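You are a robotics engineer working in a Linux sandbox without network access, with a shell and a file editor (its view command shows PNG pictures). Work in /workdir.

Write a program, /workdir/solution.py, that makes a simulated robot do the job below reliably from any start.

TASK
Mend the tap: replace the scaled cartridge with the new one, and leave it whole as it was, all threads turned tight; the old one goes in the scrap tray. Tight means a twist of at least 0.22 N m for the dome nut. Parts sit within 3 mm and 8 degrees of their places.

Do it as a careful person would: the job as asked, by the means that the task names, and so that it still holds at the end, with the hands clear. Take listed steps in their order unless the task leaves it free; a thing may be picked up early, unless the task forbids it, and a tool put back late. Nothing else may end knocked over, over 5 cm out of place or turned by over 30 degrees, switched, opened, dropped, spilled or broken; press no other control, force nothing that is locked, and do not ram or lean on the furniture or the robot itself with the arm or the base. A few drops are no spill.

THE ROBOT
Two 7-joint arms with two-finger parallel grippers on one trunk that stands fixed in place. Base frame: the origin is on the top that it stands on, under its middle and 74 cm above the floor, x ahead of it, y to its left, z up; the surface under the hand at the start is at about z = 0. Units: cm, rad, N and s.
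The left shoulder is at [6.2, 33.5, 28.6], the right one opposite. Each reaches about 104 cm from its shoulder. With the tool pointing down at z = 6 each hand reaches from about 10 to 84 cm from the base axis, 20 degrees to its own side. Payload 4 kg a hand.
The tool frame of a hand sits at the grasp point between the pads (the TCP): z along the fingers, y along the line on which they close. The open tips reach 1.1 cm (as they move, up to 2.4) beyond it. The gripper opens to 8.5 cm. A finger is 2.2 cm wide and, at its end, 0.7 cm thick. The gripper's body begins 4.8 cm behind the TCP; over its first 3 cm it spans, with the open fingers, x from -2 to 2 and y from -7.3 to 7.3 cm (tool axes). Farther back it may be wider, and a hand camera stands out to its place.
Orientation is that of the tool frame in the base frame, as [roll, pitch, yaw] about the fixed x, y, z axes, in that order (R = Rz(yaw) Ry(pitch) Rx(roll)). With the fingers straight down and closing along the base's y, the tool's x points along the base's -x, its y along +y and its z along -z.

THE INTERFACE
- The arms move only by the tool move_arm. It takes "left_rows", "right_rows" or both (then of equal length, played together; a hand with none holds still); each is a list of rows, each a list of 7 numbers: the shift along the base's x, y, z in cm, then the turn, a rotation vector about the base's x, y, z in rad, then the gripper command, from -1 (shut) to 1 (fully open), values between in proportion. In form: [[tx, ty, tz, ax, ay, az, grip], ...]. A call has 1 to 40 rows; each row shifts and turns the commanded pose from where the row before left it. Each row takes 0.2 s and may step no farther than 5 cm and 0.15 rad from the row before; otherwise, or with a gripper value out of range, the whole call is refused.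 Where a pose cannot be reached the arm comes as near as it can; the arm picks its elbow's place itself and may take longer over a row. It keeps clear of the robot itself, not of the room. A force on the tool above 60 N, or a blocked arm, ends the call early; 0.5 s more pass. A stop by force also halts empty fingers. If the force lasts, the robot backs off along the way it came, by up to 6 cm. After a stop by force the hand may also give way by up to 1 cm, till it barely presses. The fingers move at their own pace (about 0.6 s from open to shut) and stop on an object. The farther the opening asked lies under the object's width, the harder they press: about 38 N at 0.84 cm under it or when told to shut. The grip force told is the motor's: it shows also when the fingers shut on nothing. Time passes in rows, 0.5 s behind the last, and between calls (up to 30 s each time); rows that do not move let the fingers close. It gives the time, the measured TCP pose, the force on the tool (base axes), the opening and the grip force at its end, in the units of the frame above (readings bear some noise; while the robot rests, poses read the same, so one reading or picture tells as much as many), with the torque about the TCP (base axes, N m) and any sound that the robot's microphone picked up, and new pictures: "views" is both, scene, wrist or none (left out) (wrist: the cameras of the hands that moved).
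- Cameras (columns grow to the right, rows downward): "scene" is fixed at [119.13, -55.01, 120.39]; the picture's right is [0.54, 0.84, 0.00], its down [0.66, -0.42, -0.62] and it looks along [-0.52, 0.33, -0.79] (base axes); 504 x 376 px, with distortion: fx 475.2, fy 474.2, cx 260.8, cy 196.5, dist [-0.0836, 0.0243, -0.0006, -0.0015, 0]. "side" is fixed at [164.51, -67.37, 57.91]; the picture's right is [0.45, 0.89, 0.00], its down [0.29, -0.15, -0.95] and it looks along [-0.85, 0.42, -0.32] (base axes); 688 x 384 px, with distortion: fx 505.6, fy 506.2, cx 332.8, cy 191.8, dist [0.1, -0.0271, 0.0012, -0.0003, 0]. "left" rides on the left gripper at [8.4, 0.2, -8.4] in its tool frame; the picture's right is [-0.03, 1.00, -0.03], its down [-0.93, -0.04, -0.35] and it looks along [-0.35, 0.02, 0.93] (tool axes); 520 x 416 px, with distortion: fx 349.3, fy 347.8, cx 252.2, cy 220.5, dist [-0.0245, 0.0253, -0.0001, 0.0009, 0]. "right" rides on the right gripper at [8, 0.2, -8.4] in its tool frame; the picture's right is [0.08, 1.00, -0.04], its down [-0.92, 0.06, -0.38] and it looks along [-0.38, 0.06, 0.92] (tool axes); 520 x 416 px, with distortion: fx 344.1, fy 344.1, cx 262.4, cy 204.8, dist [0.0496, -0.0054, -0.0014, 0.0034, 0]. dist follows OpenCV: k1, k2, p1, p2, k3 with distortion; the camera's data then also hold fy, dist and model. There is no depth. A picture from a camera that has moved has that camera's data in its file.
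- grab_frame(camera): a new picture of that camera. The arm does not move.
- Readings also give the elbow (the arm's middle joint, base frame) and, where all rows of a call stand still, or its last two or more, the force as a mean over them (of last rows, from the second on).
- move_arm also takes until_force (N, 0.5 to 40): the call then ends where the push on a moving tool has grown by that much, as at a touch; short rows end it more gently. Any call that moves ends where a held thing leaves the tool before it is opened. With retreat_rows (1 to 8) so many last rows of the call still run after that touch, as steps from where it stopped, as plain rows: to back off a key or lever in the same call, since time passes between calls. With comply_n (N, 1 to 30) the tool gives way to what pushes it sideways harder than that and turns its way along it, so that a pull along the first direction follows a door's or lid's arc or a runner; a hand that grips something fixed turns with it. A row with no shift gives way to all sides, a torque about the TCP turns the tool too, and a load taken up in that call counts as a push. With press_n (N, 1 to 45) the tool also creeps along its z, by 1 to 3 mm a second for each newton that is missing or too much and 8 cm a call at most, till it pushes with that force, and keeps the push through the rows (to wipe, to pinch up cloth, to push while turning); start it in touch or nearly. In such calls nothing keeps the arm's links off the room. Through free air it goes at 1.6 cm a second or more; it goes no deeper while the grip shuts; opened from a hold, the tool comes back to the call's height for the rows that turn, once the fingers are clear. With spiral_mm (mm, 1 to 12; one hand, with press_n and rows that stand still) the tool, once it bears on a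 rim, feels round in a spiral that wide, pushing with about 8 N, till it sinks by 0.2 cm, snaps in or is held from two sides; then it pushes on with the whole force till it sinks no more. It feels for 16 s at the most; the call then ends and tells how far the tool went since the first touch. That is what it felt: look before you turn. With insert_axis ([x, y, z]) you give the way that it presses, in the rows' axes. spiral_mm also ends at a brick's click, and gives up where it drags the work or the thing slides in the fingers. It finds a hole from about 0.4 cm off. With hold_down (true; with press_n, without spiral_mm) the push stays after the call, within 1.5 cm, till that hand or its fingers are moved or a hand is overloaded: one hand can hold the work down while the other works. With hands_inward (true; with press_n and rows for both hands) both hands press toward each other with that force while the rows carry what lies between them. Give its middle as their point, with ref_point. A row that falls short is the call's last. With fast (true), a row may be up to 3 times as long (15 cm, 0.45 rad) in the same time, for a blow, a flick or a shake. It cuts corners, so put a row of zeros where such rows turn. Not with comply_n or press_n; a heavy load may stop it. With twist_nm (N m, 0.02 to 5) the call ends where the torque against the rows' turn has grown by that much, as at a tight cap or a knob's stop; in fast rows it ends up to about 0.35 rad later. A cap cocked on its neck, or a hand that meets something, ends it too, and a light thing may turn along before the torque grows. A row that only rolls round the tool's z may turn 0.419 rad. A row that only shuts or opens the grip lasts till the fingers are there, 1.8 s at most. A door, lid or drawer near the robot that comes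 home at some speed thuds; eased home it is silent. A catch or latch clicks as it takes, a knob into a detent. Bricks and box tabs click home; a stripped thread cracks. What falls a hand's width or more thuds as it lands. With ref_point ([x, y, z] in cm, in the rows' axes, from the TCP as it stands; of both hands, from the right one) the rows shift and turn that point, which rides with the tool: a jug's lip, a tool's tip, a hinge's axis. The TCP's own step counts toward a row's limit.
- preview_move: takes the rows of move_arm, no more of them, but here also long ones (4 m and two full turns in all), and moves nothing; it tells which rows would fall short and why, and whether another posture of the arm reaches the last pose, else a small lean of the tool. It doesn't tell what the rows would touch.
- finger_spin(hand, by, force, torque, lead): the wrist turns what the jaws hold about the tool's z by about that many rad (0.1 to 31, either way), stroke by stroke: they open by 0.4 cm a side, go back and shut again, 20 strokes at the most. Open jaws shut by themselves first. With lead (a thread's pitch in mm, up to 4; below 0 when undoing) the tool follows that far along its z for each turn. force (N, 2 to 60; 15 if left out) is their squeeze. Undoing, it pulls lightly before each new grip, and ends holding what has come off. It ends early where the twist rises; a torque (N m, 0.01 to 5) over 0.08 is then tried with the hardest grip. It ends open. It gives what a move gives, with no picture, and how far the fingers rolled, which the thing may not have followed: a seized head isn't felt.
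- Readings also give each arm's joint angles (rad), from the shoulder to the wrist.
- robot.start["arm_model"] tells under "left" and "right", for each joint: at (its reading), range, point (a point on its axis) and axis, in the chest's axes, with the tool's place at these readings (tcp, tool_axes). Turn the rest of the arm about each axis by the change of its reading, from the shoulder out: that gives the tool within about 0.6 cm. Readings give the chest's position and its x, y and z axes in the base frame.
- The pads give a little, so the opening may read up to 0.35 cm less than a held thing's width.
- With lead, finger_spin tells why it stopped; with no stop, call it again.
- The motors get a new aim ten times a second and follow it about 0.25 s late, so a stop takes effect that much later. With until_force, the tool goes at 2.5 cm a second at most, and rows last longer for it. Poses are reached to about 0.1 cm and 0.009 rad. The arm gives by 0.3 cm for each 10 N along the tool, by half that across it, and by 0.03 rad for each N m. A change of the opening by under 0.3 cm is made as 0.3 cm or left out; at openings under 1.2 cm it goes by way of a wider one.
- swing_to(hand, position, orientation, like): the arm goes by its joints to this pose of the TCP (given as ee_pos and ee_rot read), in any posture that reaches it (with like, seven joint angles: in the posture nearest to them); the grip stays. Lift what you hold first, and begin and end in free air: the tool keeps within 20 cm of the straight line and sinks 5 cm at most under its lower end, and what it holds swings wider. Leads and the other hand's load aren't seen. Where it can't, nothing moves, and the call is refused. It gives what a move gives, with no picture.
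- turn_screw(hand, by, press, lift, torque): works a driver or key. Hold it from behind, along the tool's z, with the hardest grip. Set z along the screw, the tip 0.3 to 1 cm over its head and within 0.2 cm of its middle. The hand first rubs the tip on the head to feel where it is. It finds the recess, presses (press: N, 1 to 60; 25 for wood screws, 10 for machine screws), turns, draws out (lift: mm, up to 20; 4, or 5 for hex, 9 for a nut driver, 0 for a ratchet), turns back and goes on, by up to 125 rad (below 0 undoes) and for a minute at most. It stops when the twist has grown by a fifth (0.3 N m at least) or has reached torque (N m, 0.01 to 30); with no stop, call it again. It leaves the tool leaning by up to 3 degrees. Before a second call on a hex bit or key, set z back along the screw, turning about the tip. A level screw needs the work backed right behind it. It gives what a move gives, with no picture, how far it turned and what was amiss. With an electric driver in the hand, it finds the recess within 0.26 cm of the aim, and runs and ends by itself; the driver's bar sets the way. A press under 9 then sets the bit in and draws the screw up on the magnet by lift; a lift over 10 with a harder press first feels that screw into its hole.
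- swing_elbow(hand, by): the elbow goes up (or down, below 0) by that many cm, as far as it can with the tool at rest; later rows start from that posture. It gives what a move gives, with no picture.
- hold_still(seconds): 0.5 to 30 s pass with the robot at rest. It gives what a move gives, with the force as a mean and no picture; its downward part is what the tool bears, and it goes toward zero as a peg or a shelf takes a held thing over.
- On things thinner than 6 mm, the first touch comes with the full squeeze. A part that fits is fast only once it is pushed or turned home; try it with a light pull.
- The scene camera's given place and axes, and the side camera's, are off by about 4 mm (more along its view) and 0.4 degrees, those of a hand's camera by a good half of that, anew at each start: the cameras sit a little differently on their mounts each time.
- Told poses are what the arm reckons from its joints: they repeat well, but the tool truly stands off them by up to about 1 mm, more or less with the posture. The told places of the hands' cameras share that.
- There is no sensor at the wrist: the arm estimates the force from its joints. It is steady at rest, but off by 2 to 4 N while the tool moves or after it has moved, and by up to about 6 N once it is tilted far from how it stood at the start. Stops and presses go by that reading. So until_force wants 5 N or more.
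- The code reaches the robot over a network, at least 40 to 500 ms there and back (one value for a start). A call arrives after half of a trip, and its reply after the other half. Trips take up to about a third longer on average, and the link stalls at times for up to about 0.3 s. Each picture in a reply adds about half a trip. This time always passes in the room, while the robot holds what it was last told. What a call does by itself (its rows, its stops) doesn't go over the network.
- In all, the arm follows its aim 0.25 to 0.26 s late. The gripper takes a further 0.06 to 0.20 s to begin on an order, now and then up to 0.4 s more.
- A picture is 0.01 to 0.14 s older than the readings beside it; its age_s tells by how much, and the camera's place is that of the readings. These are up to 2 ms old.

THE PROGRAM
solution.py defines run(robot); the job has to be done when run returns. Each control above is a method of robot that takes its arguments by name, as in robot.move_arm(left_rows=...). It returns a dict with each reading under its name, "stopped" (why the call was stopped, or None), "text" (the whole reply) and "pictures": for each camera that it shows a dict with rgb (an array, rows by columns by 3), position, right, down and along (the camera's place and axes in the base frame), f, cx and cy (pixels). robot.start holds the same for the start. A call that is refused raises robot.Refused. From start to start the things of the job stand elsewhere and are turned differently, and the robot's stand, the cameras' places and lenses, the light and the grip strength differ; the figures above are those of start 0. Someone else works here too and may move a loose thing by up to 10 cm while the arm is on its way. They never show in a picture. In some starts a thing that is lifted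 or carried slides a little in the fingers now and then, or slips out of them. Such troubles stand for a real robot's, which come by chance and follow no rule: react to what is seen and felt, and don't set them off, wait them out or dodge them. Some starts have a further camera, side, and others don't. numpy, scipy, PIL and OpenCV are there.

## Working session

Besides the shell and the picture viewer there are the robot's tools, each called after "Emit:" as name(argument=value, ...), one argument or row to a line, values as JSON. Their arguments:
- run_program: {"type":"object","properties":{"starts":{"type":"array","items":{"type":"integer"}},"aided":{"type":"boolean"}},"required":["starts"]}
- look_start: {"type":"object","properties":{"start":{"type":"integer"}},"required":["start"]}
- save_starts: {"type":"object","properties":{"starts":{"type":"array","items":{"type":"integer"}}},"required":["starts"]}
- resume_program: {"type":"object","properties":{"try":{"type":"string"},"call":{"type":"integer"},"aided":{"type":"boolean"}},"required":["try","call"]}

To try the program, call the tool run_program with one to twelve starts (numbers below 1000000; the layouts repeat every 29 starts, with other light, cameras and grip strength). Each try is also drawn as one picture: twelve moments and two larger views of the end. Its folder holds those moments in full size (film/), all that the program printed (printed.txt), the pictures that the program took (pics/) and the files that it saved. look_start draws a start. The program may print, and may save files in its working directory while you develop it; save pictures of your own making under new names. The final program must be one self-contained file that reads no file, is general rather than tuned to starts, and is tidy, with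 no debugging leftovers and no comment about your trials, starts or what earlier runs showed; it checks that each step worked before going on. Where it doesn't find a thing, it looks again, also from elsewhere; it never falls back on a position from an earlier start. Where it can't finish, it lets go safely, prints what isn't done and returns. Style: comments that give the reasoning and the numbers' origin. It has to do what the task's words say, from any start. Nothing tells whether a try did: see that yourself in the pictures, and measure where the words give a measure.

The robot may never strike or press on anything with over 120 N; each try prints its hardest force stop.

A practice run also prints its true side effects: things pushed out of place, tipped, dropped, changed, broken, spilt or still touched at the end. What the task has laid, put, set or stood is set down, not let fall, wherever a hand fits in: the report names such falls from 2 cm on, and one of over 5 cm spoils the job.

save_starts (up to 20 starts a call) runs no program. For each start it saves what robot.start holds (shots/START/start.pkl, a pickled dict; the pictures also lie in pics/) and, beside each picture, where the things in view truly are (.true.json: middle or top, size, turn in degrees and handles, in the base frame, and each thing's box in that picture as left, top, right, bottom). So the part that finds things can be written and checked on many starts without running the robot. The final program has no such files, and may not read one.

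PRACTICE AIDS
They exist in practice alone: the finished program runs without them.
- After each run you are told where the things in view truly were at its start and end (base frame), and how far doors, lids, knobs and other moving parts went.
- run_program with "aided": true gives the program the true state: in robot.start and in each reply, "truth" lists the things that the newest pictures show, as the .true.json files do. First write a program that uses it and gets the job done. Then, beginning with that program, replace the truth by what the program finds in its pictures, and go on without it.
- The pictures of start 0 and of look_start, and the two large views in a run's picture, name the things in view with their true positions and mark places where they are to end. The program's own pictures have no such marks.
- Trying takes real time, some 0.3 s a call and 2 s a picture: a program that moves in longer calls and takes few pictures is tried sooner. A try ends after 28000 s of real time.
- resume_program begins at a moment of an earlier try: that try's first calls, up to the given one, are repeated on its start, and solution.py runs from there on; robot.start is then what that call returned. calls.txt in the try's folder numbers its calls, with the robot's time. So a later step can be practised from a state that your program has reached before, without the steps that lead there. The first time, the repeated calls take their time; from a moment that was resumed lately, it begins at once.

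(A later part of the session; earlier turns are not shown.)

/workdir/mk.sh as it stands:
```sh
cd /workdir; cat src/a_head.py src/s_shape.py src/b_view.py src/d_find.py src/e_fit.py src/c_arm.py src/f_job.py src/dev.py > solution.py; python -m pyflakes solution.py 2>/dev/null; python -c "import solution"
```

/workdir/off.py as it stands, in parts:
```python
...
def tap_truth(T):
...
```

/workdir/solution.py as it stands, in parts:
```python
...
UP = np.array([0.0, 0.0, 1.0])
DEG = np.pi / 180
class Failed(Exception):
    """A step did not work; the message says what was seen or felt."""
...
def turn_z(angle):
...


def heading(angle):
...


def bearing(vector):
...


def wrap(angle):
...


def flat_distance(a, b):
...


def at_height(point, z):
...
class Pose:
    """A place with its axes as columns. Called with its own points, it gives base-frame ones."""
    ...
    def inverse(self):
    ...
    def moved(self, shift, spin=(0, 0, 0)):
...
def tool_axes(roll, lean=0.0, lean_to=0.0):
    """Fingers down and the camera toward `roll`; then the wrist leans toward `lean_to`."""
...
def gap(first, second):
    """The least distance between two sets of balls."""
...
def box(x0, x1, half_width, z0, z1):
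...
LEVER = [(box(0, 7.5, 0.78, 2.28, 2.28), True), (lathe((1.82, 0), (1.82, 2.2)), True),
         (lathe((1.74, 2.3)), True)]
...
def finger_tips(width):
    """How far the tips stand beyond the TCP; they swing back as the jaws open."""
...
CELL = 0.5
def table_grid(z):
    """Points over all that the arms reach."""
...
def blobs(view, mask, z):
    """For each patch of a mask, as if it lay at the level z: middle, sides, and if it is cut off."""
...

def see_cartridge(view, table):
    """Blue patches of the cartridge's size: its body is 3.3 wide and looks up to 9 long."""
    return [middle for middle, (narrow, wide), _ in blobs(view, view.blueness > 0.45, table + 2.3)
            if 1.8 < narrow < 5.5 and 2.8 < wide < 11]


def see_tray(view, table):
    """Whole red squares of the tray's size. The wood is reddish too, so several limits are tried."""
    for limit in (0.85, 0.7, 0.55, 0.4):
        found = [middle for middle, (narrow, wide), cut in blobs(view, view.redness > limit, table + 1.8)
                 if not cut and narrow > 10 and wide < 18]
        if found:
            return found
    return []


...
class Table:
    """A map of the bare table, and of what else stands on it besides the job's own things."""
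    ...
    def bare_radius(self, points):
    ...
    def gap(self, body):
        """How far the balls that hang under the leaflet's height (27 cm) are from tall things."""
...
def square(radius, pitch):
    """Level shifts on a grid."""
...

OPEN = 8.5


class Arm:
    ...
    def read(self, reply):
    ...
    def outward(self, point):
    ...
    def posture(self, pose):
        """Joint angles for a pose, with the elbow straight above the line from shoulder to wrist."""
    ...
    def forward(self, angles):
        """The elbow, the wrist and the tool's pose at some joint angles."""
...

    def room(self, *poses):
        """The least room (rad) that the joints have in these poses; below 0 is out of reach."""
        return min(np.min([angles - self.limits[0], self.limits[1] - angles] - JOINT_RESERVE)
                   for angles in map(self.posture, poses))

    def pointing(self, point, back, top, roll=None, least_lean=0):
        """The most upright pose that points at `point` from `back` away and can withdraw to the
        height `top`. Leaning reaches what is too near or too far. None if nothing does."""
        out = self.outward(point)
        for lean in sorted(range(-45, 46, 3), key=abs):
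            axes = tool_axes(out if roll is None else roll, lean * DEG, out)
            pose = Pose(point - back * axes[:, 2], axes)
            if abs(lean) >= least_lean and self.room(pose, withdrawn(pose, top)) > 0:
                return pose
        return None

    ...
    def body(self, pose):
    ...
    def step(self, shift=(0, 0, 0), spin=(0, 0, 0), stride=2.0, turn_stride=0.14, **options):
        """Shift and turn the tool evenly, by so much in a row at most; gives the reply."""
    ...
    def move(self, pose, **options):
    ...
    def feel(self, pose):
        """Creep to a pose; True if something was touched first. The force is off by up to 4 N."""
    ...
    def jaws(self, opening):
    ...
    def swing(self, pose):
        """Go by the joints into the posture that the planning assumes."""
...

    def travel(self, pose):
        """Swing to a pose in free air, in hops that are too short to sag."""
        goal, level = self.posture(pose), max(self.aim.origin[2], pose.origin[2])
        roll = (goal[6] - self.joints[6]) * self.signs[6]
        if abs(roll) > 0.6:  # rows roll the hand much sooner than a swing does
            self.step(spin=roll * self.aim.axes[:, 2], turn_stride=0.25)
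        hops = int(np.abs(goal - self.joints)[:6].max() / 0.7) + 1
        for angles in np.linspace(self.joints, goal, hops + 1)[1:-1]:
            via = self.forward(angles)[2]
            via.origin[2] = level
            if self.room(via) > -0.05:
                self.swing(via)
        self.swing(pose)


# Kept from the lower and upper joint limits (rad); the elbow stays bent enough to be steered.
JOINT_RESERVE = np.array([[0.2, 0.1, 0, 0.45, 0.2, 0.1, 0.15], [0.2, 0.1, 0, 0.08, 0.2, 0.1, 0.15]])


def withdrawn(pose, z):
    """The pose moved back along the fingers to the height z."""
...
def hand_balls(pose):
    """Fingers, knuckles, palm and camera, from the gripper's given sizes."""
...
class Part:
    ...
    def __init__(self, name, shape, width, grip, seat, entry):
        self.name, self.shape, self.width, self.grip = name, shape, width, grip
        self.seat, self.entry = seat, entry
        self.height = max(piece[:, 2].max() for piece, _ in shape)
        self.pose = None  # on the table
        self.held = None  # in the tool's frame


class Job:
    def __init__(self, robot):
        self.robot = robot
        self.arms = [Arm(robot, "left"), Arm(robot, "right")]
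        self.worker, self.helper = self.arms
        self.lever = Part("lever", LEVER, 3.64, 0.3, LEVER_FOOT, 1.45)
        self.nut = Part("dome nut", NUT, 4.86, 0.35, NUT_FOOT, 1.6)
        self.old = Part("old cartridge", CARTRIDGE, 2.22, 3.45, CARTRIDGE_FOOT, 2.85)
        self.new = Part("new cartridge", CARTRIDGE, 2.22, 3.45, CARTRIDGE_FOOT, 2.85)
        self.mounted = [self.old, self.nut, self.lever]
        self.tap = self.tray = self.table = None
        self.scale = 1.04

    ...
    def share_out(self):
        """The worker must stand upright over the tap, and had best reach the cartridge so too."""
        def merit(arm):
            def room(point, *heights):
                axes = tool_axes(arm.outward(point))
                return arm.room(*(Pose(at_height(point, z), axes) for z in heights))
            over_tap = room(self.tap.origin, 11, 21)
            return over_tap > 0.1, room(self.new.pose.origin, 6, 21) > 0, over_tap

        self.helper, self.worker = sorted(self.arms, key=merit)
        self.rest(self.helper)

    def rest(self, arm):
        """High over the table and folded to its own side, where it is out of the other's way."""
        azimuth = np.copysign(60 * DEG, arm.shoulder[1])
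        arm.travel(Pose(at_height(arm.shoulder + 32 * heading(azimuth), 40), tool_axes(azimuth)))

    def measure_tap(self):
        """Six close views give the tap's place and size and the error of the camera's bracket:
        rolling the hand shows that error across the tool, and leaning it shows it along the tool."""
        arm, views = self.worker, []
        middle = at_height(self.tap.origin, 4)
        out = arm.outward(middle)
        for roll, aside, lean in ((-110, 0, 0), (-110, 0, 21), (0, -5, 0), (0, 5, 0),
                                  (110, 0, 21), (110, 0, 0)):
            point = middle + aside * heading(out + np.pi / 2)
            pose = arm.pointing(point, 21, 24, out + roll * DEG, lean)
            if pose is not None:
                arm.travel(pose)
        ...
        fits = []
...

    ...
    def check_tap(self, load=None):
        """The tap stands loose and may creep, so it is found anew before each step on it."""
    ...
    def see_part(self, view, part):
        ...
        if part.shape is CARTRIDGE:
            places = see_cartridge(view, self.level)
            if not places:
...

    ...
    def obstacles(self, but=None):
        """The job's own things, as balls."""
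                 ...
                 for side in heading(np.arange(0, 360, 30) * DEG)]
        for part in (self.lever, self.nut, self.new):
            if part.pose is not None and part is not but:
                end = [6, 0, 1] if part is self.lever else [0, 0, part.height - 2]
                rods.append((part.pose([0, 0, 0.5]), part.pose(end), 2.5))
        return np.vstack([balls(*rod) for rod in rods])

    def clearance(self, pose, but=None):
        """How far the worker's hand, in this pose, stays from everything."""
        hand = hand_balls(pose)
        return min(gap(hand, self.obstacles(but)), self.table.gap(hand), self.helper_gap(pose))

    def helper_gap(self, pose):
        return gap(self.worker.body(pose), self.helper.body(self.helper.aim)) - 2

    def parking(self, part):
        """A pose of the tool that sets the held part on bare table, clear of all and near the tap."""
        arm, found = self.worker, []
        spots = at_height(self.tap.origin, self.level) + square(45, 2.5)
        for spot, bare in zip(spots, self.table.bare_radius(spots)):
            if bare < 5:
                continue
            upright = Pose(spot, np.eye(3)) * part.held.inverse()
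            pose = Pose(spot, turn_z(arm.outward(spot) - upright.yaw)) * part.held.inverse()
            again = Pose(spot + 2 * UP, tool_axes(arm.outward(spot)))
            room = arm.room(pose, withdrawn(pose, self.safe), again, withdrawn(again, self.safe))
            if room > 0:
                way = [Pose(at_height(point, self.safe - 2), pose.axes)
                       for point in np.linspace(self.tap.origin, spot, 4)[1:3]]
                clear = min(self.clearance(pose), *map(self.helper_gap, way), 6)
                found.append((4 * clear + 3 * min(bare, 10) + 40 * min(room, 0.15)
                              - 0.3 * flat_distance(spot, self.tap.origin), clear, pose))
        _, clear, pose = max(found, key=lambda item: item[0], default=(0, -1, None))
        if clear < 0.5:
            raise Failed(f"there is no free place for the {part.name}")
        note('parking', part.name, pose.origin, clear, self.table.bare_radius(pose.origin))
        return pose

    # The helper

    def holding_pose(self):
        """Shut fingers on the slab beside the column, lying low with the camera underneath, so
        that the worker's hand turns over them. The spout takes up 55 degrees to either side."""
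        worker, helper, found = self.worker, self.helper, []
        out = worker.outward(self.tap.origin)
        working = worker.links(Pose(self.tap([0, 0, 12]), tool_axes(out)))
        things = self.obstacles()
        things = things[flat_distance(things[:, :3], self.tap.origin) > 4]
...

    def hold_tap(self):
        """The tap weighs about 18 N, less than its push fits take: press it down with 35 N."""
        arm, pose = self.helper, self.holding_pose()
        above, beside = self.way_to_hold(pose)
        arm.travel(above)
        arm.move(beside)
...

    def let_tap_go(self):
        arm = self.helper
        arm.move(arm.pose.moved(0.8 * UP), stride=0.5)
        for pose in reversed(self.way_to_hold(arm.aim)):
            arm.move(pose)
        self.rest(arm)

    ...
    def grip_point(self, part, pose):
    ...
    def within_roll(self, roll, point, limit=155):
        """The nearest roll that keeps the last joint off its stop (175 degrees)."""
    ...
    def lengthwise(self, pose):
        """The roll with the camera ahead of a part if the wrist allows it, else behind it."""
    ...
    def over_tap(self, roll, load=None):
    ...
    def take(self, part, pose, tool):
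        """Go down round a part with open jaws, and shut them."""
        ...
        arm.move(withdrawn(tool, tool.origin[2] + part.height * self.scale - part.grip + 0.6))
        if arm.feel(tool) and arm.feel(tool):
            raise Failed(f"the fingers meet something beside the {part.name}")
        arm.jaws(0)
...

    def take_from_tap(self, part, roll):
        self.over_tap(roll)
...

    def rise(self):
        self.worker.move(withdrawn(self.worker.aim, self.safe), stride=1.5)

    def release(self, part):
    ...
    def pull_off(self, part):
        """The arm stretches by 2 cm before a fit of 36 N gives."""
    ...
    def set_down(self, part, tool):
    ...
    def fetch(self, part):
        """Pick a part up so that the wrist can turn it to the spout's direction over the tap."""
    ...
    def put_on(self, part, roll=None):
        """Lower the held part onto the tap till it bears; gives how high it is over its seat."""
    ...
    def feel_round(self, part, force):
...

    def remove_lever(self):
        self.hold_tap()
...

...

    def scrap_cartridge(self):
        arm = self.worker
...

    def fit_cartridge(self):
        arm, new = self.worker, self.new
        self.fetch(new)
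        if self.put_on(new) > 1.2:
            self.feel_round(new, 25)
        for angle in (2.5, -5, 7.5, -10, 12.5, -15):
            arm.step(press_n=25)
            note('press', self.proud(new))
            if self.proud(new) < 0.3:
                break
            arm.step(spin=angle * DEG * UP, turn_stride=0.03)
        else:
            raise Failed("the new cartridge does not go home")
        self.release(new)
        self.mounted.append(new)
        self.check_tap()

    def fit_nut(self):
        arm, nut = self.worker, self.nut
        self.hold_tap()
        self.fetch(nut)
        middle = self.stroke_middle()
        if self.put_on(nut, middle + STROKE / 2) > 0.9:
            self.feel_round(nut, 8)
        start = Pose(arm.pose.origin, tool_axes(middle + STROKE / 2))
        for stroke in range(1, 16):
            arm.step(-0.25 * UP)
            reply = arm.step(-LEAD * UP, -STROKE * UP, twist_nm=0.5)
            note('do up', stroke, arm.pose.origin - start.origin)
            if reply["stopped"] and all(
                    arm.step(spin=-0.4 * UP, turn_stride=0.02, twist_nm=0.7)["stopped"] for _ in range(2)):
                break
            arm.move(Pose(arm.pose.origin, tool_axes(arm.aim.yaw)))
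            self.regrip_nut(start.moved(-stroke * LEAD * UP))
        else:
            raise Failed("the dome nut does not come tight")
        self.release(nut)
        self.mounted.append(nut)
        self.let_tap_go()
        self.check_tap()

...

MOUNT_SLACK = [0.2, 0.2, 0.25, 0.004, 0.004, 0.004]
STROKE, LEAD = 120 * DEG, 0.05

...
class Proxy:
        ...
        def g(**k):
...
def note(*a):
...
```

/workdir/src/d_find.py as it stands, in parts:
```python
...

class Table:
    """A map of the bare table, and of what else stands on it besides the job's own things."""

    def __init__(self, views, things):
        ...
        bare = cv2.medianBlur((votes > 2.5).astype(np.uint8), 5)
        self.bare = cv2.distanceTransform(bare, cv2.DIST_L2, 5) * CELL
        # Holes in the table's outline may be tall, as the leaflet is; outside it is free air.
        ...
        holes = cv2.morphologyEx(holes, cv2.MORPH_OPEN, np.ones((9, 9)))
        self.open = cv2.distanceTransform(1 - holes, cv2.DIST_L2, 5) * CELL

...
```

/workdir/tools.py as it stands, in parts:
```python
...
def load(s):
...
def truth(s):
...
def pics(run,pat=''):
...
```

View /workdir/v/a.png

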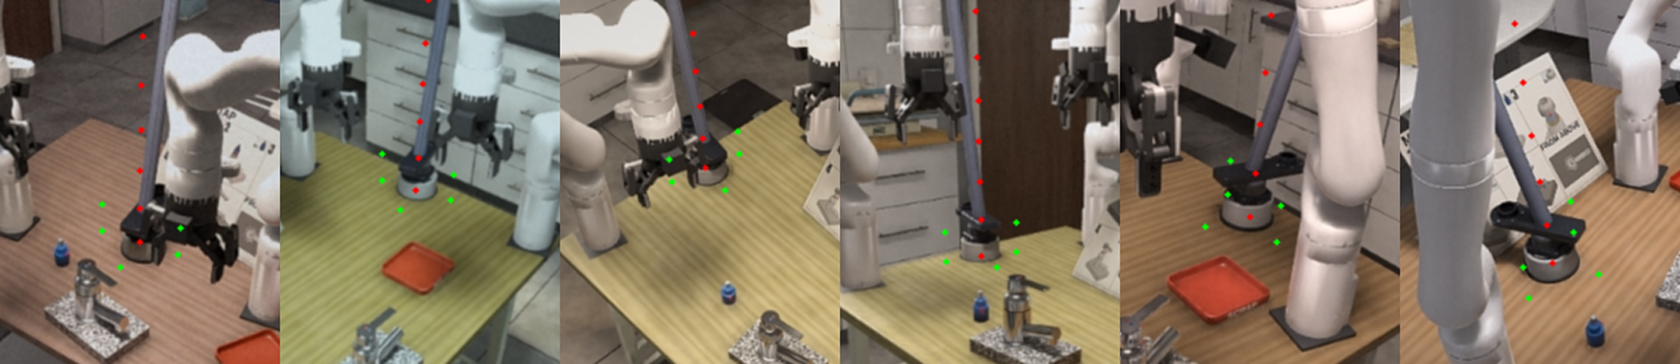

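```bash
cd /workdir && python - <<'E'
import re
def sub(fn,a,b,cnt=1):
    s=open(fn).read(); assert a in s,(fn,a); open(fn,'w').write(s.replace(a,b,cnt))
def between(fn,a,b,new):
    s=open(fn).read(); i=s.index(a); j=s.index(b,i); open(fn,'w').write(s[:i]+new+s[j:])
open('ed.py','w').write('''def sub(fn,a,b,cnt=1):
    fn='/workdir/src/'+fn+'.py'; s=open(fn).read(); assert a in s,(fn,a); open(fn,'w').write(s.replace(a,b,cnt))
def between(fn,a,b,new):
    fn='/workdir/src/'+fn+'.py'; s=open(fn).read(); i=s.index(a); j=s.index(b,i) if b else len(s); open(fn,'w').write(s[:i]+new+s[j:])
''')
E
python - <<'E'
from ed import *
between('c_arm','    def room(self','    def pointing','''    def room(self, *poses):
        """The least room (rad) that the joints have in these poses; below 0 is out of reach.
        The wrist must not come near straight or flip from one pose to the next either."""
        angles = np.array([self.posture(pose) for pose in poses])
        return min((angles - self.limits[0] - JOINT_RESERVE[0]).min(),
                   (self.limits[1] - angles - JOINT_RESERVE[1]).min(),
                   np.abs(angles[:, 5]).min() - 0.3, 1.5 - np.ptp(angles[:, 4]))

''')
between('c_arm','    def travel(self','\n\n# Kept from','''    def way(self, start, pose, hop):
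        """Poses on the joints' way from some angles to a pose, at the height of its higher end."""
        goal, level = self.posture(pose), max(self.forward(start)[2].origin[2], pose.origin[2])
        hops = int(np.abs(goal - start)[:6].max() / hop) + 1
        poses = [self.forward(angles)[2] for angles in np.linspace(start, goal, hops + 1)[1:-1]]
        return [Pose(at_height(via.origin, level), via.axes) for via in poses]

    def travel(self, pose):
        """Swing to a pose in free air, in hops that are too short to sag."""
        roll = (self.posture(pose)[6] - self.joints[6]) * self.signs[6]
        if abs(roll) > 0.6 and self.aim.axes[2, 2] < -0.9:  # rows roll the hand sooner than a swing
            self.step(spin=roll * self.aim.axes[:, 2], turn_stride=0.25)
        for via in self.way(self.joints, pose, 0.7):
            if self.room(via) > -0.05:
                self.swing(via)
        self.swing(pose)

    @property
    def resting(self):
        """High over the table and folded to its own side, out of the other arm's way."""
        azimuth = np.copysign(60 * DEG, self.shoulder[1])
        return Pose(at_height(self.shoulder + 32 * heading(azimuth), 40), tool_axes(azimuth))
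''')
sub('c_arm','OPEN = 8.5\n','OPEN = 8.5\nTRUNK = balls([0, 0, 0], [-12, 0, 90], 5.0)\n')
between('d_find','def see_cartridge','def see_tray','''def see_cartridge(view, table, limits=(0.45, 0.3)):
    """Blue patches of the cartridge's size: its body is 3.3 wide and looks up to 9 long."""
    for limit in limits:
        found = [middle for middle, (narrow, wide), _ in blobs(view, view.blueness > limit, table + 2.3)
                 if 1.8 < narrow < 5.5 and 2.8 < wide < 11]
        if found:
            return found
    return []


''')
sub('f_job','places = see_cartridge(view, self.level)','places = see_cartridge(view, self.level, (0.3, 0.15))')
between('f_job','    def rest(self','    def measure_tap','')
sub('f_job','self.rest(self.helper)','self.helper.travel(self.helper.resting)')
between('f_job','    def clearance(self','    def hold_tap','''    def clearance(self, pose, but=None):
        """How far the worker, in this pose, stays from everything."""
        hand = hand_balls(pose)
        robot = np.vstack([TRUNK, self.helper.body(self.helper.aim)])
        return min(gap(hand, self.obstacles(but)), self.table.gap(hand), gap(self.worker.body(pose), robot) - 2)

    def parking(self, part):
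        """A pose of the tool that sets the held part on bare table, clear of all and near the tap."""
        arm, found = self.worker, []
        lane = np.vstack([hand_balls(pose) for pose in self.way_to_hold(self.hold)[1:]])
        spots = at_height(self.tap.origin, self.level) + square(45, 2.5)
        for spot, bare in zip(spots, self.table.bare_radius(spots)):
            if bare < 5:
                continue
            upright = Pose(spot, np.eye(3)) * part.held.inverse()
            pose = Pose(spot, turn_z(arm.outward(spot) - upright.yaw)) * part.held.inverse()
            again = Pose(spot + 2 * UP, tool_axes(arm.outward(spot)))
            room = arm.room(pose, withdrawn(pose, self.safe), again, withdrawn(again, self.safe))
            if room > 0:
                clear = min(self.clearance(pose), 6)
                if self.old in self.mounted:  # the helper has to come in once more
                    clear = min(clear, gap(part.balls(pose * part.held), lane) - 1)
                found.append((4 * clear + 3 * min(bare, 10) + 40 * min(room, 0.15)
                              - 0.3 * flat_distance(spot, self.tap.origin), clear, pose))
        _, clear, pose = max(found, key=lambda item: item[0], default=(0, -1, None))
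        if clear < 0.5:
            raise Failed(f"there is no free place for the {part.name}")
        note('parking', part.name, pose.origin, clear, self.table.bare_radius(pose.origin))
        return pose

    # The helper

    def holding_pose(self):
        """Shut fingers on the slab beside the column, lying low with the camera underneath, so
        that the worker's hand fits in over them. The spout takes up 55 degrees to either side."""
        worker, helper, found = self.worker, self.helper, []
        waiting = np.vstack([TRUNK, worker.body(worker.aim)])
        working = np.vstack([TRUNK, worker.body(withdrawn(worker.aim, self.level + 13))])
        working = working[working[:, 2] > self.level + 20]
        things = self.obstacles()
        things = things[flat_distance(things[:, :3], self.tap.origin) > 4]
        for angle, twist in itertools.product(range(55, 306, 5), (0, -12, 12, -24, 24)):
            azimuth = self.tap.yaw + angle * DEG
            axes = tool_axes(azimuth + twist * DEG, 52 * DEG, azimuth)
            corners = box(-1.1, 1.1, 0.7, 2.4, 2.4) @ axes.T
            touch = 4.3 * self.scale * heading(angle * DEG) + 2.8 * self.scale * UP
            pose = Pose(self.tap(touch) - at_height(axes @ [1.1, 0, 2.4], corners[:, 2].min()), axes)
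            way = self.way_to_hold(pose)
            room = helper.room(*way)
            if room < 0:
                continue
            way = helper.way(helper.posture(helper.resting), way[0], 0.2)[-6:] + way
            swept = np.vstack([helper.body(via) for via in way])
            clear = [gap(swept, waiting), gap(helper.body(pose), working) + 2,
                     min(gap(hand_balls(via)[-3:], things) for via in way[-2:]) + 2,
                     self.table.gap(swept[flat_distance(swept[:, :3], helper.shoulder) > 15]) + 4]
            # The farther inside the slab's edge it presses, the less the tap tips under a pull.
            inside = min(5.6 - abs(touch[1]) / self.scale, 7.0 + touch[0] / self.scale)
            merit = 3 * min(*clear, 5) + np.minimum(clear, 10).mean() + 10 * min(room, 0.3)
            found.append((merit + 1.5 * inside - abs(twist) / 12, min(clear), pose, angle, twist, room, np.array(clear)))
        best = max(found, key=lambda item: item[0], default=(0, -1, None))
        note('hold', *best[3:])
        if best[1] < 0:
            raise Failed("the second hand finds no room to hold the tap down")
        return best[2]

    def way_to_hold(self, pose):
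        beside = Pose(pose([0, 0, -10]), pose.axes)
        return [Pose(at_height(beside.origin, 33), pose.axes), beside, pose]

''')
sub('f_job','''        arm, pose = self.helper, self.holding_pose()
        above, beside = self.way_to_hold(pose)
''','''        arm = self.helper
        self.hold = self.holding_pose()
        above, beside, pose = self.way_to_hold(self.hold)
        arm.jaws(0)
''')
sub('f_job','''        for pose in reversed(self.way_to_hold(arm.aim)):
            arm.move(pose)
        self.rest(arm)''','''        for pose in reversed(self.way_to_hold(arm.aim)[:2]):
            arm.move(pose)
        arm.travel(arm.resting)''')
sub('f_job','''        for part in (self.lever, self.nut, self.new):
            if part.pose is not None and part is not but:
                end = [6, 0, 1] if part is self.lever else [0, 0, part.height - 2]
                rods.append((part.pose([0, 0, 0.5]), part.pose(end), 2.5))
        return np.vstack([balls(*rod) for rod in rods])''','''        parts = [part for part in (self.lever, self.nut, self.new) if part.pose is not None and part is not but]
        return np.vstack([balls(*rod) for rod in rods] + [part.balls(part.pose) for part in parts])''')
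sub('f_job','''        self.held = None  # in the tool's frame
''','''        self.held = None  # in the tool's frame

    def balls(self, pose):
        end = [6, 0, 1] if self.shape is LEVER else [0, 0, self.height - 2]
        return balls(pose([0, 0, 0.5]), pose(end), 2.5)
''')
sub('f_job','self.tap = self.tray = self.table = None','self.tap = self.tray = self.table = self.hold = None\n        self.tops = {}')
between('f_job','    def take_from_tap','    def rise','''    def take_from_tap(self, part):
        seat = self.seat(part)
        self.take(part, seat, Pose(self.grip_point(part, seat), self.worker.aim.axes))

    def gauge(self, part):
        """The TCP's height at which the tips touch the top of a part on the tap."""
        arm = self.worker
        arm.jaws(2.7 * self.scale if part is self.nut else 0)  # astride the cartridge's collar
        top = self.seat(part)([0, 0, part.height * self.scale + finger_tips(arm.opening)])
        arm.move(Pose(top + 1.5 * UP, arm.aim.axes), stride=1.0)
        if not arm.feel(Pose(top - 1.0 * UP, arm.aim.axes)):
            raise Failed(f"the {part.name} is not felt on the tap")
        note('gauge', part.name, arm.pose.origin[2], arm.pose.origin[2] - top[2])
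        return arm.pose.origin[2]

    def push_home(self, part):
        """Push on the part's top harder than any push fit needs (36 N)."""
        arm = self.worker
        self.gauge(part)
        arm.step(press_n=42)
        arm.move(arm.pose.moved(1.0 * UP), stride=0.5)

    def check_home(self, part):
        proud = self.gauge(part) - self.tops[part.seat]
        note('HOME', part.name, proud)
        self.rise()
        self.check_tap()
        if proud > 0.2:
            raise Failed(f"the {part.name} stands {proud:.1f} cm too high")

''')
sub('f_job','''        if arm.feel(tool) and arm.feel(tool):
''','''        if arm.feel(tool) and arm.feel(tool) and arm.pose.origin[2] > tool.origin[2] + 0.4:
''')
between('f_job','    def remove_lever','    def scrap_cartridge','''    def pull(self, part, roll):
        self.over_tap(roll)
        self.tops[part.seat] = self.gauge(part)
        self.rise()
        self.hold_tap()
        self.worker.jaws(part.width * self.scale + 1.6)
        self.check_tap()
        self.take_from_tap(part)
        self.pull_off(part)
        self.let_tap_go()

    def remove_lever(self):
        self.pull(self.lever, self.lengthwise(self.tap))
        self.set_down(self.lever, self.parking(self.lever))

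    def regrip_nut(self, tool):
        arm = self.worker
        arm.jaws(self.nut.width * self.scale + 1.0)
        arm.move(Pose(tool.origin, arm.aim.axes))
        arm.step(spin=wrap(tool.yaw - arm.aim.yaw) * UP, turn_stride=0.3)
        arm.jaws(0)

    def remove_nut(self):
        arm, nut = self.worker, self.nut
        self.over_tap(arm.outward(self.tap.origin) - STROKE / 2)
        self.tops[nut.seat] = self.gauge(nut)
        arm.step(1.0 * UP)
        self.take_from_tap(nut)
        start = arm.aim
        for stroke in range(1, 14):
            before = arm.pose.origin[2]
            if stroke == 1:
                arm.step(-1.0 * UP, stride=0.3)
                arm.step(LEAD * UP, STROKE * UP)
            else:
                arm.step(0.4 * UP, STROKE * UP)
            note('undo', stroke, arm.pose.origin[2] - before)
            if arm.pose.origin[2] - before > 0.25 and not arm.feel(arm.aim.moved(1.0 * UP)):
                break
            arm.move(Pose(arm.pose.origin, arm.aim.axes))
            self.regrip_nut(start.moved(stroke * LEAD * UP))
        else:
            raise Failed("the dome nut does not come free")
        self.mounted.remove(nut)
        arm.step(4 * UP, stride=0.5)
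        self.rise()
        self.check_tap(nut)
        self.set_down(nut, self.parking(nut))

    def remove_cartridge(self):
        self.pull(self.old, self.within_roll(bearing(self.hold.axes[:, 2]), self.tap.origin, 105))

''')
between('f_job','    def fit_cartridge','MOUNT_SLACK =','''    def fit_cartridge(self):
        arm, new = self.worker, self.new
        self.fetch(new)
        if self.put_on(new) > 1.2:
            self.feel_round(new, 20)
        arm.step(press_n=20)
        note('press', self.proud(new))
        arm.move(arm.pose, stride=0.5)
        self.release(new)
        self.mounted.append(new)
        self.push_home(new)
        self.check_home(new)

    def fit_nut(self):
        arm, nut = self.worker, self.nut
        self.fetch(nut)
        roll = arm.outward(self.tap.origin) + STROKE / 2
        if self.put_on(nut, roll) > 0.9:
            self.feel_round(nut, 8)
        start = Pose(arm.pose.origin, tool_axes(roll))
        arm.move(start)
        for stroke in range(1, 14):
            arm.step(-0.8 * UP, stride=0.3)
            reply = arm.step(-LEAD * UP, -STROKE * UP, twist_nm=0.5)
            note('do up', stroke, arm.pose.origin - start.origin)
            if reply["stopped"] and all(
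                    arm.step(spin=-0.4 * UP, turn_stride=0.02, twist_nm=0.7, press_n=15)["stopped"] for _ in range(2)):
                break
            arm.move(Pose(arm.pose.origin, tool_axes(arm.aim.yaw)))
            self.regrip_nut(start.moved(-stroke * LEAD * UP))
        else:
            raise Failed("the dome nut does not come tight")
        arm.move(arm.pose)
        self.release(nut)
        self.mounted.append(nut)
        self.check_tap()
        self.check_home(nut)

    def fit_lever(self):
        arm, lever = self.worker, self.lever
        self.fetch(lever)
        if self.put_on(lever) > 1.0:
            self.feel_round(lever, 15)
        arm.move(arm.pose, stride=0.5)
        self.release(lever)
        self.mounted.append(lever)
        self.push_home(lever)
        self.check_home(lever)
        arm.travel(arm.resting)


''')
sub('f_job','STROKE, LEAD = 120 * DEG, 0.05','STROKE, LEAD = 170 * DEG, 0.07')
E
sh mk.sh
cat > mock.py <<'E'
# offline dry run of the planning on all layouts from truth
import sys; sys.path.insert(0,'/workdir')
import solution as S, numpy as np, time
from solution import *
from tools import *
from off import tap_truth
class Mock:
    class Refused(Exception): pass
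    def __init__(s,n):
        s.start=load(n); s.st={k:v for k,v in s.start.items() if k.startswith(('left','right'))}; s.st.update(stopped=None,text='')
    def swing_to(s,hand,position,orientation,like):
        s.st.update({hand+'_ee_pos':position,hand+'_ee_rot':orientation,hand+'_joint angles':like}); return s.st
    def move_arm(s,**k): return s.st
def fake(n):
    T=truth(n); j=Job(Mock(n)); P,j.scale=tap_truth(T); j.tap=Pose(P.origin,P.axes)
    j.new.pose=Pose(at_height(T['new cartridge']['centre'],0) if 'new cartridge' in T else j.tap([-14,5,0]),np.eye(3)); j.tray=np.array(T['scrap tray']['centre'])
    t=Table.__new__(Table); g=table_grid(0.); t.corner=g[0,0,:2]; L=T['mixer tap leaflet']
    loc=(g-L['centre'])@turn_z(L['yaw']*DEG); h=((np.abs(loc[...,0])<L['size'][0]/2+2)&(np.abs(loc[...,1])<L['size'][1]/2+2)).astype(np.uint8)
    t.open=cv2.distanceTransform(1-h,cv2.DIST_L2,5)*CELL; t.bare=t.open; j.table=t
    return j
if __name__=='__main__':
  for n in range(29):
    out=[]; S.note=lambda *a: out.append(a)
    j=fake(n); j.share_out(); txt=f'{n} {j.worker.side[0]}'; t0=time.time()
    for k in range(2):
        roll=j.lengthwise(j.tap) if k==0 else j.within_roll(bearing(j.hold.axes[:, 2]), j.tap.origin, 105)
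        j.worker.aim=Pose(at_height(j.tap.origin,j.safe),tool_axes(roll))
        try: j.hold=j.holding_pose()
        except Failed: txt+=' FAILED'; print(txt,out[-1]); break
        _,a,t,r,c=out[-1]; txt+=f' | phi {a} tw {t} room {r:.2f} clear {np.round(c,1)}'
    print(txt,round(time.time()-t0,1))
E
python mock.py
```

```text
Traceback (most recent call last):
  File "/workdir/mock.py", line 24, in <module>
    j=fake(n); j.share_out(); txt=f'{n} {j.worker.side[0]}'; t0=time.time()
  File "/workdir/mock.py", line 16, in fake
    j.new.pose=Pose(at_height(T['new cartridge']['centre'],0) if 'new cartridge' in T else j.tap([-14,5,0]),np.eye(3)); j.tray=np.array(T['scrap tray']['centre'])
                                                                                                                                        ~~~~~~~~~~~~~~~^^^^^^^^^^
KeyError: 'centre'
```

```bash
cd /workdir && python - <<'E'
from tools import *
T=truth(0)
for k in T: print(T[k])
E
sed -i "s/T\['scrap tray'\]\['centre'\]/T['scrap tray'].get('centre') or T['scrap tray']['top']/" mock.py; python mock.py
```

```text
{'name': 'mixer tap body', 'centre': [59.0, -16.0, 5.4], 'size': [17.7, 11.2, 10.7], 'yaw': 19.0, 'tilt': 0, 'foot_top_z': [0.0, 10.7], 'box': [7, 245, 139, 355]}
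{'name': 'new cartridge', 'centre': [39.5, -16.4, 3.2], 'size': [3.6, 3.3, 6.3], 'yaw': -15.0, 'tilt': 0, 'foot_top_z': [0.0, 6.3], 'box': [21, 170, 63, 202]}
{'name': 'dome nut', 'centre': [57.3, -16.6, 11.0], 'size': [4.8, 4.8, 2.8], 'yaw': -52.0, 'tilt': 0, 'foot_top_z': [9.6, 12.4], 'box': [15, 318, 62, 359]}
{'name': 'tap lever', 'centre': [59.9, -15.7, 14.0], 'size': [9.3, 3.6, 2.3], 'yaw': 19.0, 'tilt': 0, 'foot_top_z': [12.8, 15.1], 'box': [2, 341, 44, 389]}
{'name': 'scrap tray', 'top': [81.8, -3.4, 0.4], 'size': [12.0, 12.0], 'yaw': 16.0}
{'name': 'mixer tap leaflet', 'centre': [45.0, 24.6, 13.3], 'size': [42.0, 19.3, 26.5], 'yaw': 5.0, 'tilt': 0, 'foot_top_z': [0.0, 26.5], 'box': [269, 4, 533, 438]}
0 r | phi 145 tw -24 room 0.36 clear [ 5.5  9.1  3.9 16. ] | phi 145 tw -24 room 0.36 clear [ 5.3  8.9  3.9 16. ] 0.6Traceback (most recent call last):
  File "/workdir/mock.py", line 24, in <module>
    j=fake(n); j.share_out(); txt=f'{n} {j.worker.side[0]}'; t0=time.time()
  File "/workdir/mock.py", line 17, in fake
    t=Table.__new__(Table); g=table_grid(0.); t.corner=g[0,0,:2]; L=T['mixer tap leaflet']
                                                                    ~^^^^^^^^^^^^^^^^^^^^^
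KeyError: 'mixer tap leaflet'
```

```bash
cd /workdir && python - <<'E'
s=open('mock.py').read()
s=s.replace("T=truth(n); j=Job","T=truth(n)\n    if n<12:\n        for d in pics(f'019_start{n}')[:7]: T={**d['T'],**T}\n    j=Job")
s=s.replace("L=T['mixer tap leaflet']","L=T.get('mixer tap leaflet') or dict(centre=j.tap([2,42,0]),yaw=j.tap.yaw/DEG,size=[42,19.3])")
open('mock.py','w').write(s)
E
python mock.py
```

```text
0 r | phi 145 tw -24 room 0.36 clear [ 5.5  9.1  3.9 16. ] | phi 145 tw -24 room 0.36 clear [ 5.3  8.9  3.9 16. ] 0.6
1 l | phi 230 tw 0 room 0.35 clear [ 6.2  9.3  9.  35.2] | phi 230 tw 0 room 0.35 clear [ 6.5  9.6  9.  35.2] 0.8
2 l | phi 240 tw 0 room 0.02 clear [ 5.3  9.4  9.4 36.1] | phi 210 tw 0 room 0.38 clear [ 6.3  9.6  8.4 33. ] 0.8
3 l FAILED ('hold', 110, 0, np.float64(0.38135666171996013), array([ 6.59060204,  9.98682546, 10.44761422, -1.        ]))
3 l FAILED 0.2
4 l FAILED ('hold', 115, 0, np.float64(0.4053440011866233), array([ 5.9227801 ,  9.91179593,  9.91467448, -1.        ]))
4 l FAILED 0.2
5 l | phi 80 tw 0 room 0.27 clear [ 6.2  9.5 11.1  1.8] | phi 80 tw 0 room 0.27 clear [ 5.6  8.9 11.1  1.8] 0.4
6 l | phi 85 tw 0 room 0.26 clear [ 6.4  9.6 11.4  0.2] | phi 85 tw 0 room 0.26 clear [ 5.6  8.9 11.4  0.2] 0.3
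7 l FAILED ('hold', 60, 0, np.float64(0.23138919287408372), array([ 6.21115164,  9.35915194,  9.2492689 , -0.04131979]))
7 l FAILED 0.2
8 l FAILED ('hold', 110, 0, np.float64(0.31629109187839716), array([ 6.58998434, 10.0327754 ,  9.79861261, -1.        ]))
8 l FAILED 0.2
9 l FAILED ('hold', 115, 0, np.float64(0.612875082952114), array([ 5.96608353,  9.92813927,  9.98282407, -1.        ]))
9 l FAILED 0.2
10 l | phi 235 tw 0 room 0.31 clear [ 6.2  9.2  9.1 35.1] | phi 235 tw 0 room 0.31 clear [ 6.3  9.4  9.1 35.1] 0.7
11 l FAILED ('hold', 105, 0, np.float64(0.43354731680646863), array([ 6.63813026,  9.91441473, 10.89585188, -1.        ]))
11 l FAILED 0.2
12 l | phi 220 tw 0 room 0.05 clear [ 3.1  7.4  8.4 34.1] | phi 195 tw 0 room 0.31 clear [ 6.3  9.7  9.1 30. ] 0.6
13 l FAILED ('hold', 110, 0, np.float64(0.46466981392833573), array([ 6.53016531, 10.07028841, 10.68586653, -1.        ]))
13 l FAILED 0.2
14 l FAILED ('hold', 105, 0, np.float64(0.3835316416674953), array([ 6.72341061,  9.94149105, 10.96771827, -1.        ]))
14 l FAILED 0.2
15 l FAILED ('hold', 100, 0, np.float64(0.3932184869630923), array([ 6.6616644 ,  9.8942605 ,  9.87564208, -1.        ]))
15 l FAILED 0.2
16 l | phi 115 tw 0 room 0.16 clear [6.  9.9 5.7 1.2] | phi 115 tw 0 room 0.16 clear [5.7 9.  5.7 1.2] 0.3
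17 l | phi 245 tw 0 room 0.12 clear [ 6.3  9.4 10.1 44.1] | phi 245 tw 0 room 0.12 clear [ 6.   9.2 10.1 44.1] 0.6
18 l | phi 235 tw 0 room 0.09 clear [ 4.9  8.9  9.3 36.1] | phi 210 tw 0 room 0.33 clear [ 6.4  9.7  8.4 33.4] 0.8
19 l | phi 100 tw 0 room 0.23 clear [ 6.2  9.8 11.1  0.2] | phi 100 tw 0 room 0.23 clear [ 5.8  9.  11.1  0.2] 0.4
20 l | phi 100 tw 12 room 0.07 clear [6.5 9.9 8.2 1.8] | phi 100 tw 12 room 0.07 clear [5.8 9.  8.2 1.8] 0.4
21 l | phi 225 tw 0 room 0.00 clear [ 3.6  7.9  8.7 35. ] | phi 210 tw 0 room 0.12 clear [ 6.5  9.6  8.4 33.1] 0.5
22 l | phi 70 tw 0 room 0.28 clear [ 6.4  9.5 10.6  2.3] | phi 70 tw 0 room 0.28 clear [ 5.8  9.  10.6  2.3] 0.3
23 l | phi 240 tw 0 room 0.11 clear [ 5.3  9.4  9.4 36.1] | phi 215 tw 0 room 0.30 clear [ 6.4  9.5  8.4 33.6] 0.8
24 l | phi 235 tw 0 room 0.23 clear [ 4.9  8.9  9.2 36. ] | phi 215 tw 0 room 0.31 clear [ 6.5  9.6  8.4 33.9] 0.9
25 l FAILED ('hold', 85, 0, np.float64(0.2666215238068726), array([ 6.26446945,  9.61442655, 10.02894202, -0.6875    ]))
25 l FAILED 0.2
26 l | phi 55 tw -12 room 0.00 clear [6.  9.3 7.9 4.7] | phi 55 tw -12 room 0.00 clear [5.7 9.  7.9 4.7] 0.3
27 l | phi 230 tw 0 room 0.01 clear [ 3.7  8.4  8.9 35.6] | phi 210 tw 0 room 0.12 clear [ 6.2  9.4  8.4 33.2] 0.5
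28 l FAILED ('hold', 95, 0, np.float64(0.49321220006283256), array([ 6.63733783,  9.79181725, 10.78434598, -1.        ]))
28 l FAILED 0.2
```

```bash
cd /workdir && python - <<'E'
from ed import *
sub('f_job','beside = Pose(pose([0, 0, -10]), pose.axes)','beside = Pose(pose([0, 0, -10]) + 5 * UP, pose.axes)')
E
sh mk.sh; python mock.py
```

```text
0 r | phi 145 tw -24 room 0.36 clear [ 5.5  9.1  3.9 16. ] | phi 145 tw -24 room 0.36 clear [ 5.3  8.9  3.9 16. ] 0.6
1 l | phi 230 tw 0 room 0.35 clear [ 6.2  9.3  9.  35.2] | phi 230 tw 0 room 0.35 clear [ 6.5  9.6  9.  35.2] 0.9
2 l | phi 240 tw 0 room 0.02 clear [ 5.3  9.4  9.4 36.1] | phi 210 tw 0 room 0.38 clear [ 6.3  9.6  8.4 33. ] 0.9
3 l FAILED ('hold', 110, 0, np.float64(0.38135666171996013), array([ 6.59060204,  9.98682546, 10.44761422, -1.        ]))
3 l FAILED 0.2
4 l | phi 115 tw -12 room 0.40 clear [ 6.2  9.7 10.4  3. ] | phi 115 tw -12 room 0.40 clear [ 5.6  8.9 10.4  3. ] 0.4
5 l | phi 80 tw 0 room 0.27 clear [ 6.2  9.5 11.1  6.9] | phi 80 tw 0 room 0.27 clear [ 5.6  8.9 11.1  6.9] 0.4
6 l | phi 85 tw 0 room 0.26 clear [ 6.4  9.6 11.4  4.8] | phi 85 tw 0 room 0.26 clear [ 5.6  8.9 11.4  4.8] 0.4
7 l | phi 60 tw 0 room 0.23 clear [6.2 9.4 9.2 2.3] | phi 60 tw 0 room 0.23 clear [5.7 9.  9.2 2.3] 0.4
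8 l | phi 105 tw -12 room 0.50 clear [ 6.5 10.  11.4  0.1] | phi 105 tw -12 room 0.50 clear [ 5.6  9.  11.4  0.1] 0.4
9 l FAILED ('hold', 115, 0, np.float64(0.612875082952114), array([ 5.96608353,  9.92813927,  9.98282407, -1.        ]))
9 l FAILED 0.2
10 l | phi 235 tw 0 room 0.31 clear [ 6.2  9.2  9.1 35.1] | phi 235 tw 0 room 0.31 clear [ 6.3  9.4  9.1 35.1] 0.8
11 l FAILED ('hold', 105, 0, np.float64(0.43354731680646863), array([ 6.63813026,  9.91441473, 10.89585188, -1.        ]))
11 l FAILED 0.2
12 l | phi 220 tw 0 room 0.05 clear [ 3.1  7.4  8.4 34.1] | phi 195 tw 0 room 0.31 clear [ 6.3  9.7  9.1 30. ] 0.6
13 l FAILED ('hold', 110, 0, np.float64(0.46466981392833573), array([ 6.53016531, 10.07028841, 10.68586653, -1.        ]))
13 l FAILED 0.2
14 l FAILED ('hold', 105, 0, np.float64(0.3835316416674953), array([ 6.72341061,  9.94149105, 10.96771827, -1.        ]))
14 l FAILED 0.2
15 l | phi 75 tw 0 room 0.24 clear [ 6.5  9.6 11.   0.2] | phi 75 tw 0 room 0.24 clear [ 5.8  9.  11.   0.2] 0.3
16 l | phi 105 tw 0 room 0.58 clear [6.7 9.9 8.8 3. ] | phi 105 tw 0 room 0.58 clear [5.7 8.9 8.8 3. ] 0.4
17 l | phi 245 tw 0 room 0.12 clear [ 6.3  9.4 10.1 44.1] | phi 245 tw 0 room 0.12 clear [ 6.   9.2 10.1 44.1] 0.6
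18 l | phi 235 tw 0 room 0.09 clear [ 4.9  8.9  9.3 36.1] | phi 210 tw 0 room 0.33 clear [ 6.4  9.7  8.4 33.4] 0.8
19 l | phi 90 tw 0 room 0.61 clear [ 6.2  9.7 11.3  0.9] | phi 90 tw 0 room 0.61 clear [ 5.7  8.9 11.3  0.9] 0.4
20 l | phi 85 tw 0 room 0.54 clear [ 6.4  9.7 11.7  2.1] | phi 85 tw 0 room 0.54 clear [ 5.8  9.  11.7  2.1] 0.4
21 l | phi 225 tw 0 room 0.00 clear [ 3.6  7.9  8.7 35. ] | phi 210 tw 0 room 0.12 clear [ 6.5  9.6  8.4 33.1] 0.5
22 l | phi 70 tw 0 room 0.28 clear [ 6.4  9.5 10.6  4.8] | phi 70 tw 0 room 0.28 clear [ 5.8  9.  10.6  4.8] 0.4
23 l | phi 240 tw 0 room 0.11 clear [ 5.3  9.4  9.4 36.1] | phi 215 tw 0 room 0.30 clear [ 6.4  9.5  8.4 33.6] 0.8
24 l | phi 235 tw 0 room 0.23 clear [ 4.9  8.9  9.2 36. ] | phi 215 tw 0 room 0.31 clear [ 6.5  9.6  8.4 33.9] 0.9
25 l FAILED ('hold', 85, 0, np.float64(0.2666215238068726), array([ 6.26446945,  9.61442655, 10.02894202, -0.6875    ]))
25 l FAILED 0.2
26 l | phi 70 tw 24 room 0.20 clear [ 6.2  9.5 11.5  5.5] | phi 70 tw 24 room 0.20 clear [ 5.4  9.  11.5  5.5] 0.3
27 l | phi 230 tw 0 room 0.01 clear [ 3.7  8.4  8.9 35.6] | phi 210 tw 0 room 0.12 clear [ 6.2  9.4  8.4 33.2] 0.5
28 l | phi 80 tw 0 room 0.28 clear [ 6.6  9.6 11.3  1.2] | phi 80 tw 0 room 0.28 clear [ 5.8  8.9 11.3  1.2] 0.3
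```

```bash
cd /workdir && python - <<'E'
from ed import *
sub('d_find','self.open = cv2.distanceTransform(1 - holes, cv2.DIST_L2, 5) * CELL','self.open = depth(1 - holes) - depth(holes)')
sub('d_find','self.bare = cv2.distanceTransform(bare, cv2.DIST_L2, 5) * CELL','self.bare = depth(bare)')
sub('d_find','class Table:','''def depth(mask):
    """How far (cm) each cell of a map lies inside a mask."""
    return np.minimum(cv2.distanceTransform(mask, cv2.DIST_L2, 5), 1000) * CELL


class Table:''')
sub('f_job',') > 15]) + 4]',') > 15]) + 8]')
s=open('mock.py').read().replace("t.open=cv2.distanceTransform(1-h,cv2.DIST_L2,5)*CELL","t.open=depth(1-h)-depth(h)").replace('/2+2','/2+1'); open('mock.py','w').write(s)
E
sh mk.sh; python mock.py | grep -v "3[0-9]\.[0-9 ]\]"
```

```text
0 r | phi 145 tw -24 room 0.36 clear [ 5.5  9.1  3.9 21. ] | phi 145 tw -24 room 0.36 clear [ 5.3  8.9  3.9 21. ] 0.6
1 l | phi 230 tw 0 room 0.35 clear [ 6.2  9.3  9.  40.1] | phi 230 tw 0 room 0.35 clear [ 6.5  9.6  9.  40.1] 0.8
3 l FAILED ('hold', 115, 0, np.float64(0.14525244968058687), array([ 5.98291929,  9.92264151,  9.96004891, -1.22784328]))
3 l FAILED 0.2
4 l | phi 115 tw 0 room 0.41 clear [5.9 9.9 9.9 6.2] | phi 115 tw 0 room 0.41 clear [5.7 9.  9.9 6.2] 0.4
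5 l | phi 85 tw 0 room 0.32 clear [ 6.2  9.6 11.3 10.9] | phi 85 tw 0 room 0.32 clear [ 5.6  8.9 11.3 10.9] 0.4
6 l | phi 105 tw 0 room 0.55 clear [6.5 9.9 9.9 8.6] | phi 105 tw 0 room 0.55 clear [5.6 8.9 9.9 8.6] 0.3
7 l | phi 65 tw 0 room 0.29 clear [6.3 9.4 9.9 5.9] | phi 65 tw 0 room 0.29 clear [5.7 9.  9.9 5.9] 0.3
8 l | phi 105 tw -12 room 0.50 clear [ 6.5 10.  11.4  4.9] | phi 105 tw -12 room 0.50 clear [ 5.6  9.  11.4  4.9] 0.4
9 l | phi 90 tw 0 room 0.36 clear [ 6.4  9.7 11.6  1.5] | phi 120 tw 0 room 0.48 clear [5.8 9.1 9.5 1.4] 0.4
10 l | phi 235 tw 0 room 0.31 clear [ 6.2  9.2  9.1 40. ] | phi 235 tw 0 room 0.31 clear [ 6.3  9.4  9.1 40. ] 0.7
11 l | phi 75 tw 24 room 0.39 clear [ 6.1  9.5 11.4  0.3] | phi 75 tw 24 room 0.39 clear [ 5.4  9.  11.4  0.3] 0.4
13 l | phi 110 tw 0 room 0.46 clear [ 6.5 10.1 10.7  2.9] | phi 110 tw 0 room 0.46 clear [ 5.8  9.1 10.7  2.9] 0.4
14 l | phi 105 tw 12 room 0.39 clear [ 6.7  9.9 10.3  2.7] | phi 105 tw 12 room 0.39 clear [ 5.7  9.  10.3  2.7] 0.4
15 l | phi 75 tw 0 room 0.24 clear [ 6.5  9.6 11.   5.2] | phi 75 tw 0 room 0.24 clear [ 5.8  9.  11.   5.2] 0.4
16 l | phi 105 tw 0 room 0.58 clear [6.7 9.9 8.8 8. ] | phi 105 tw 0 room 0.58 clear [5.7 8.9 8.8 8. ] 0.4
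17 l | phi 245 tw 0 room 0.12 clear [ 6.3  9.4 10.1 49.7] | phi 245 tw 0 room 0.12 clear [ 6.   9.2 10.1 49.7] 0.6
19 l | phi 90 tw 0 room 0.61 clear [ 6.2  9.7 11.3  5.9] | phi 90 tw 0 room 0.61 clear [ 5.7  8.9 11.3  5.9] 0.4
20 l | phi 85 tw 0 room 0.54 clear [ 6.4  9.7 11.7  7. ] | phi 85 tw 0 room 0.54 clear [ 5.8  9.  11.7  7. ] 0.4
22 l | phi 70 tw 0 room 0.28 clear [ 6.4  9.5 10.6  9.7] | phi 70 tw 0 room 0.28 clear [ 5.8  9.  10.6  9.7] 0.3
25 l | phi 85 tw 0 room 0.27 clear [ 6.3  9.6 10.   4.4] | phi 85 tw 0 room 0.27 clear [ 5.7  8.9 10.   4.4] 0.3
26 l | phi 80 tw 0 room 0.36 clear [ 6.3  9.7 11.4  7.7] | phi 80 tw 0 room 0.36 clear [ 5.8  9.  11.4  7.7] 0.3
28 l | phi 80 tw 0 room 0.28 clear [ 6.6  9.6 11.3  6.2] | phi 80 tw 0 room 0.28 clear [ 5.8  8.9 11.3  6.2] 0.3
```

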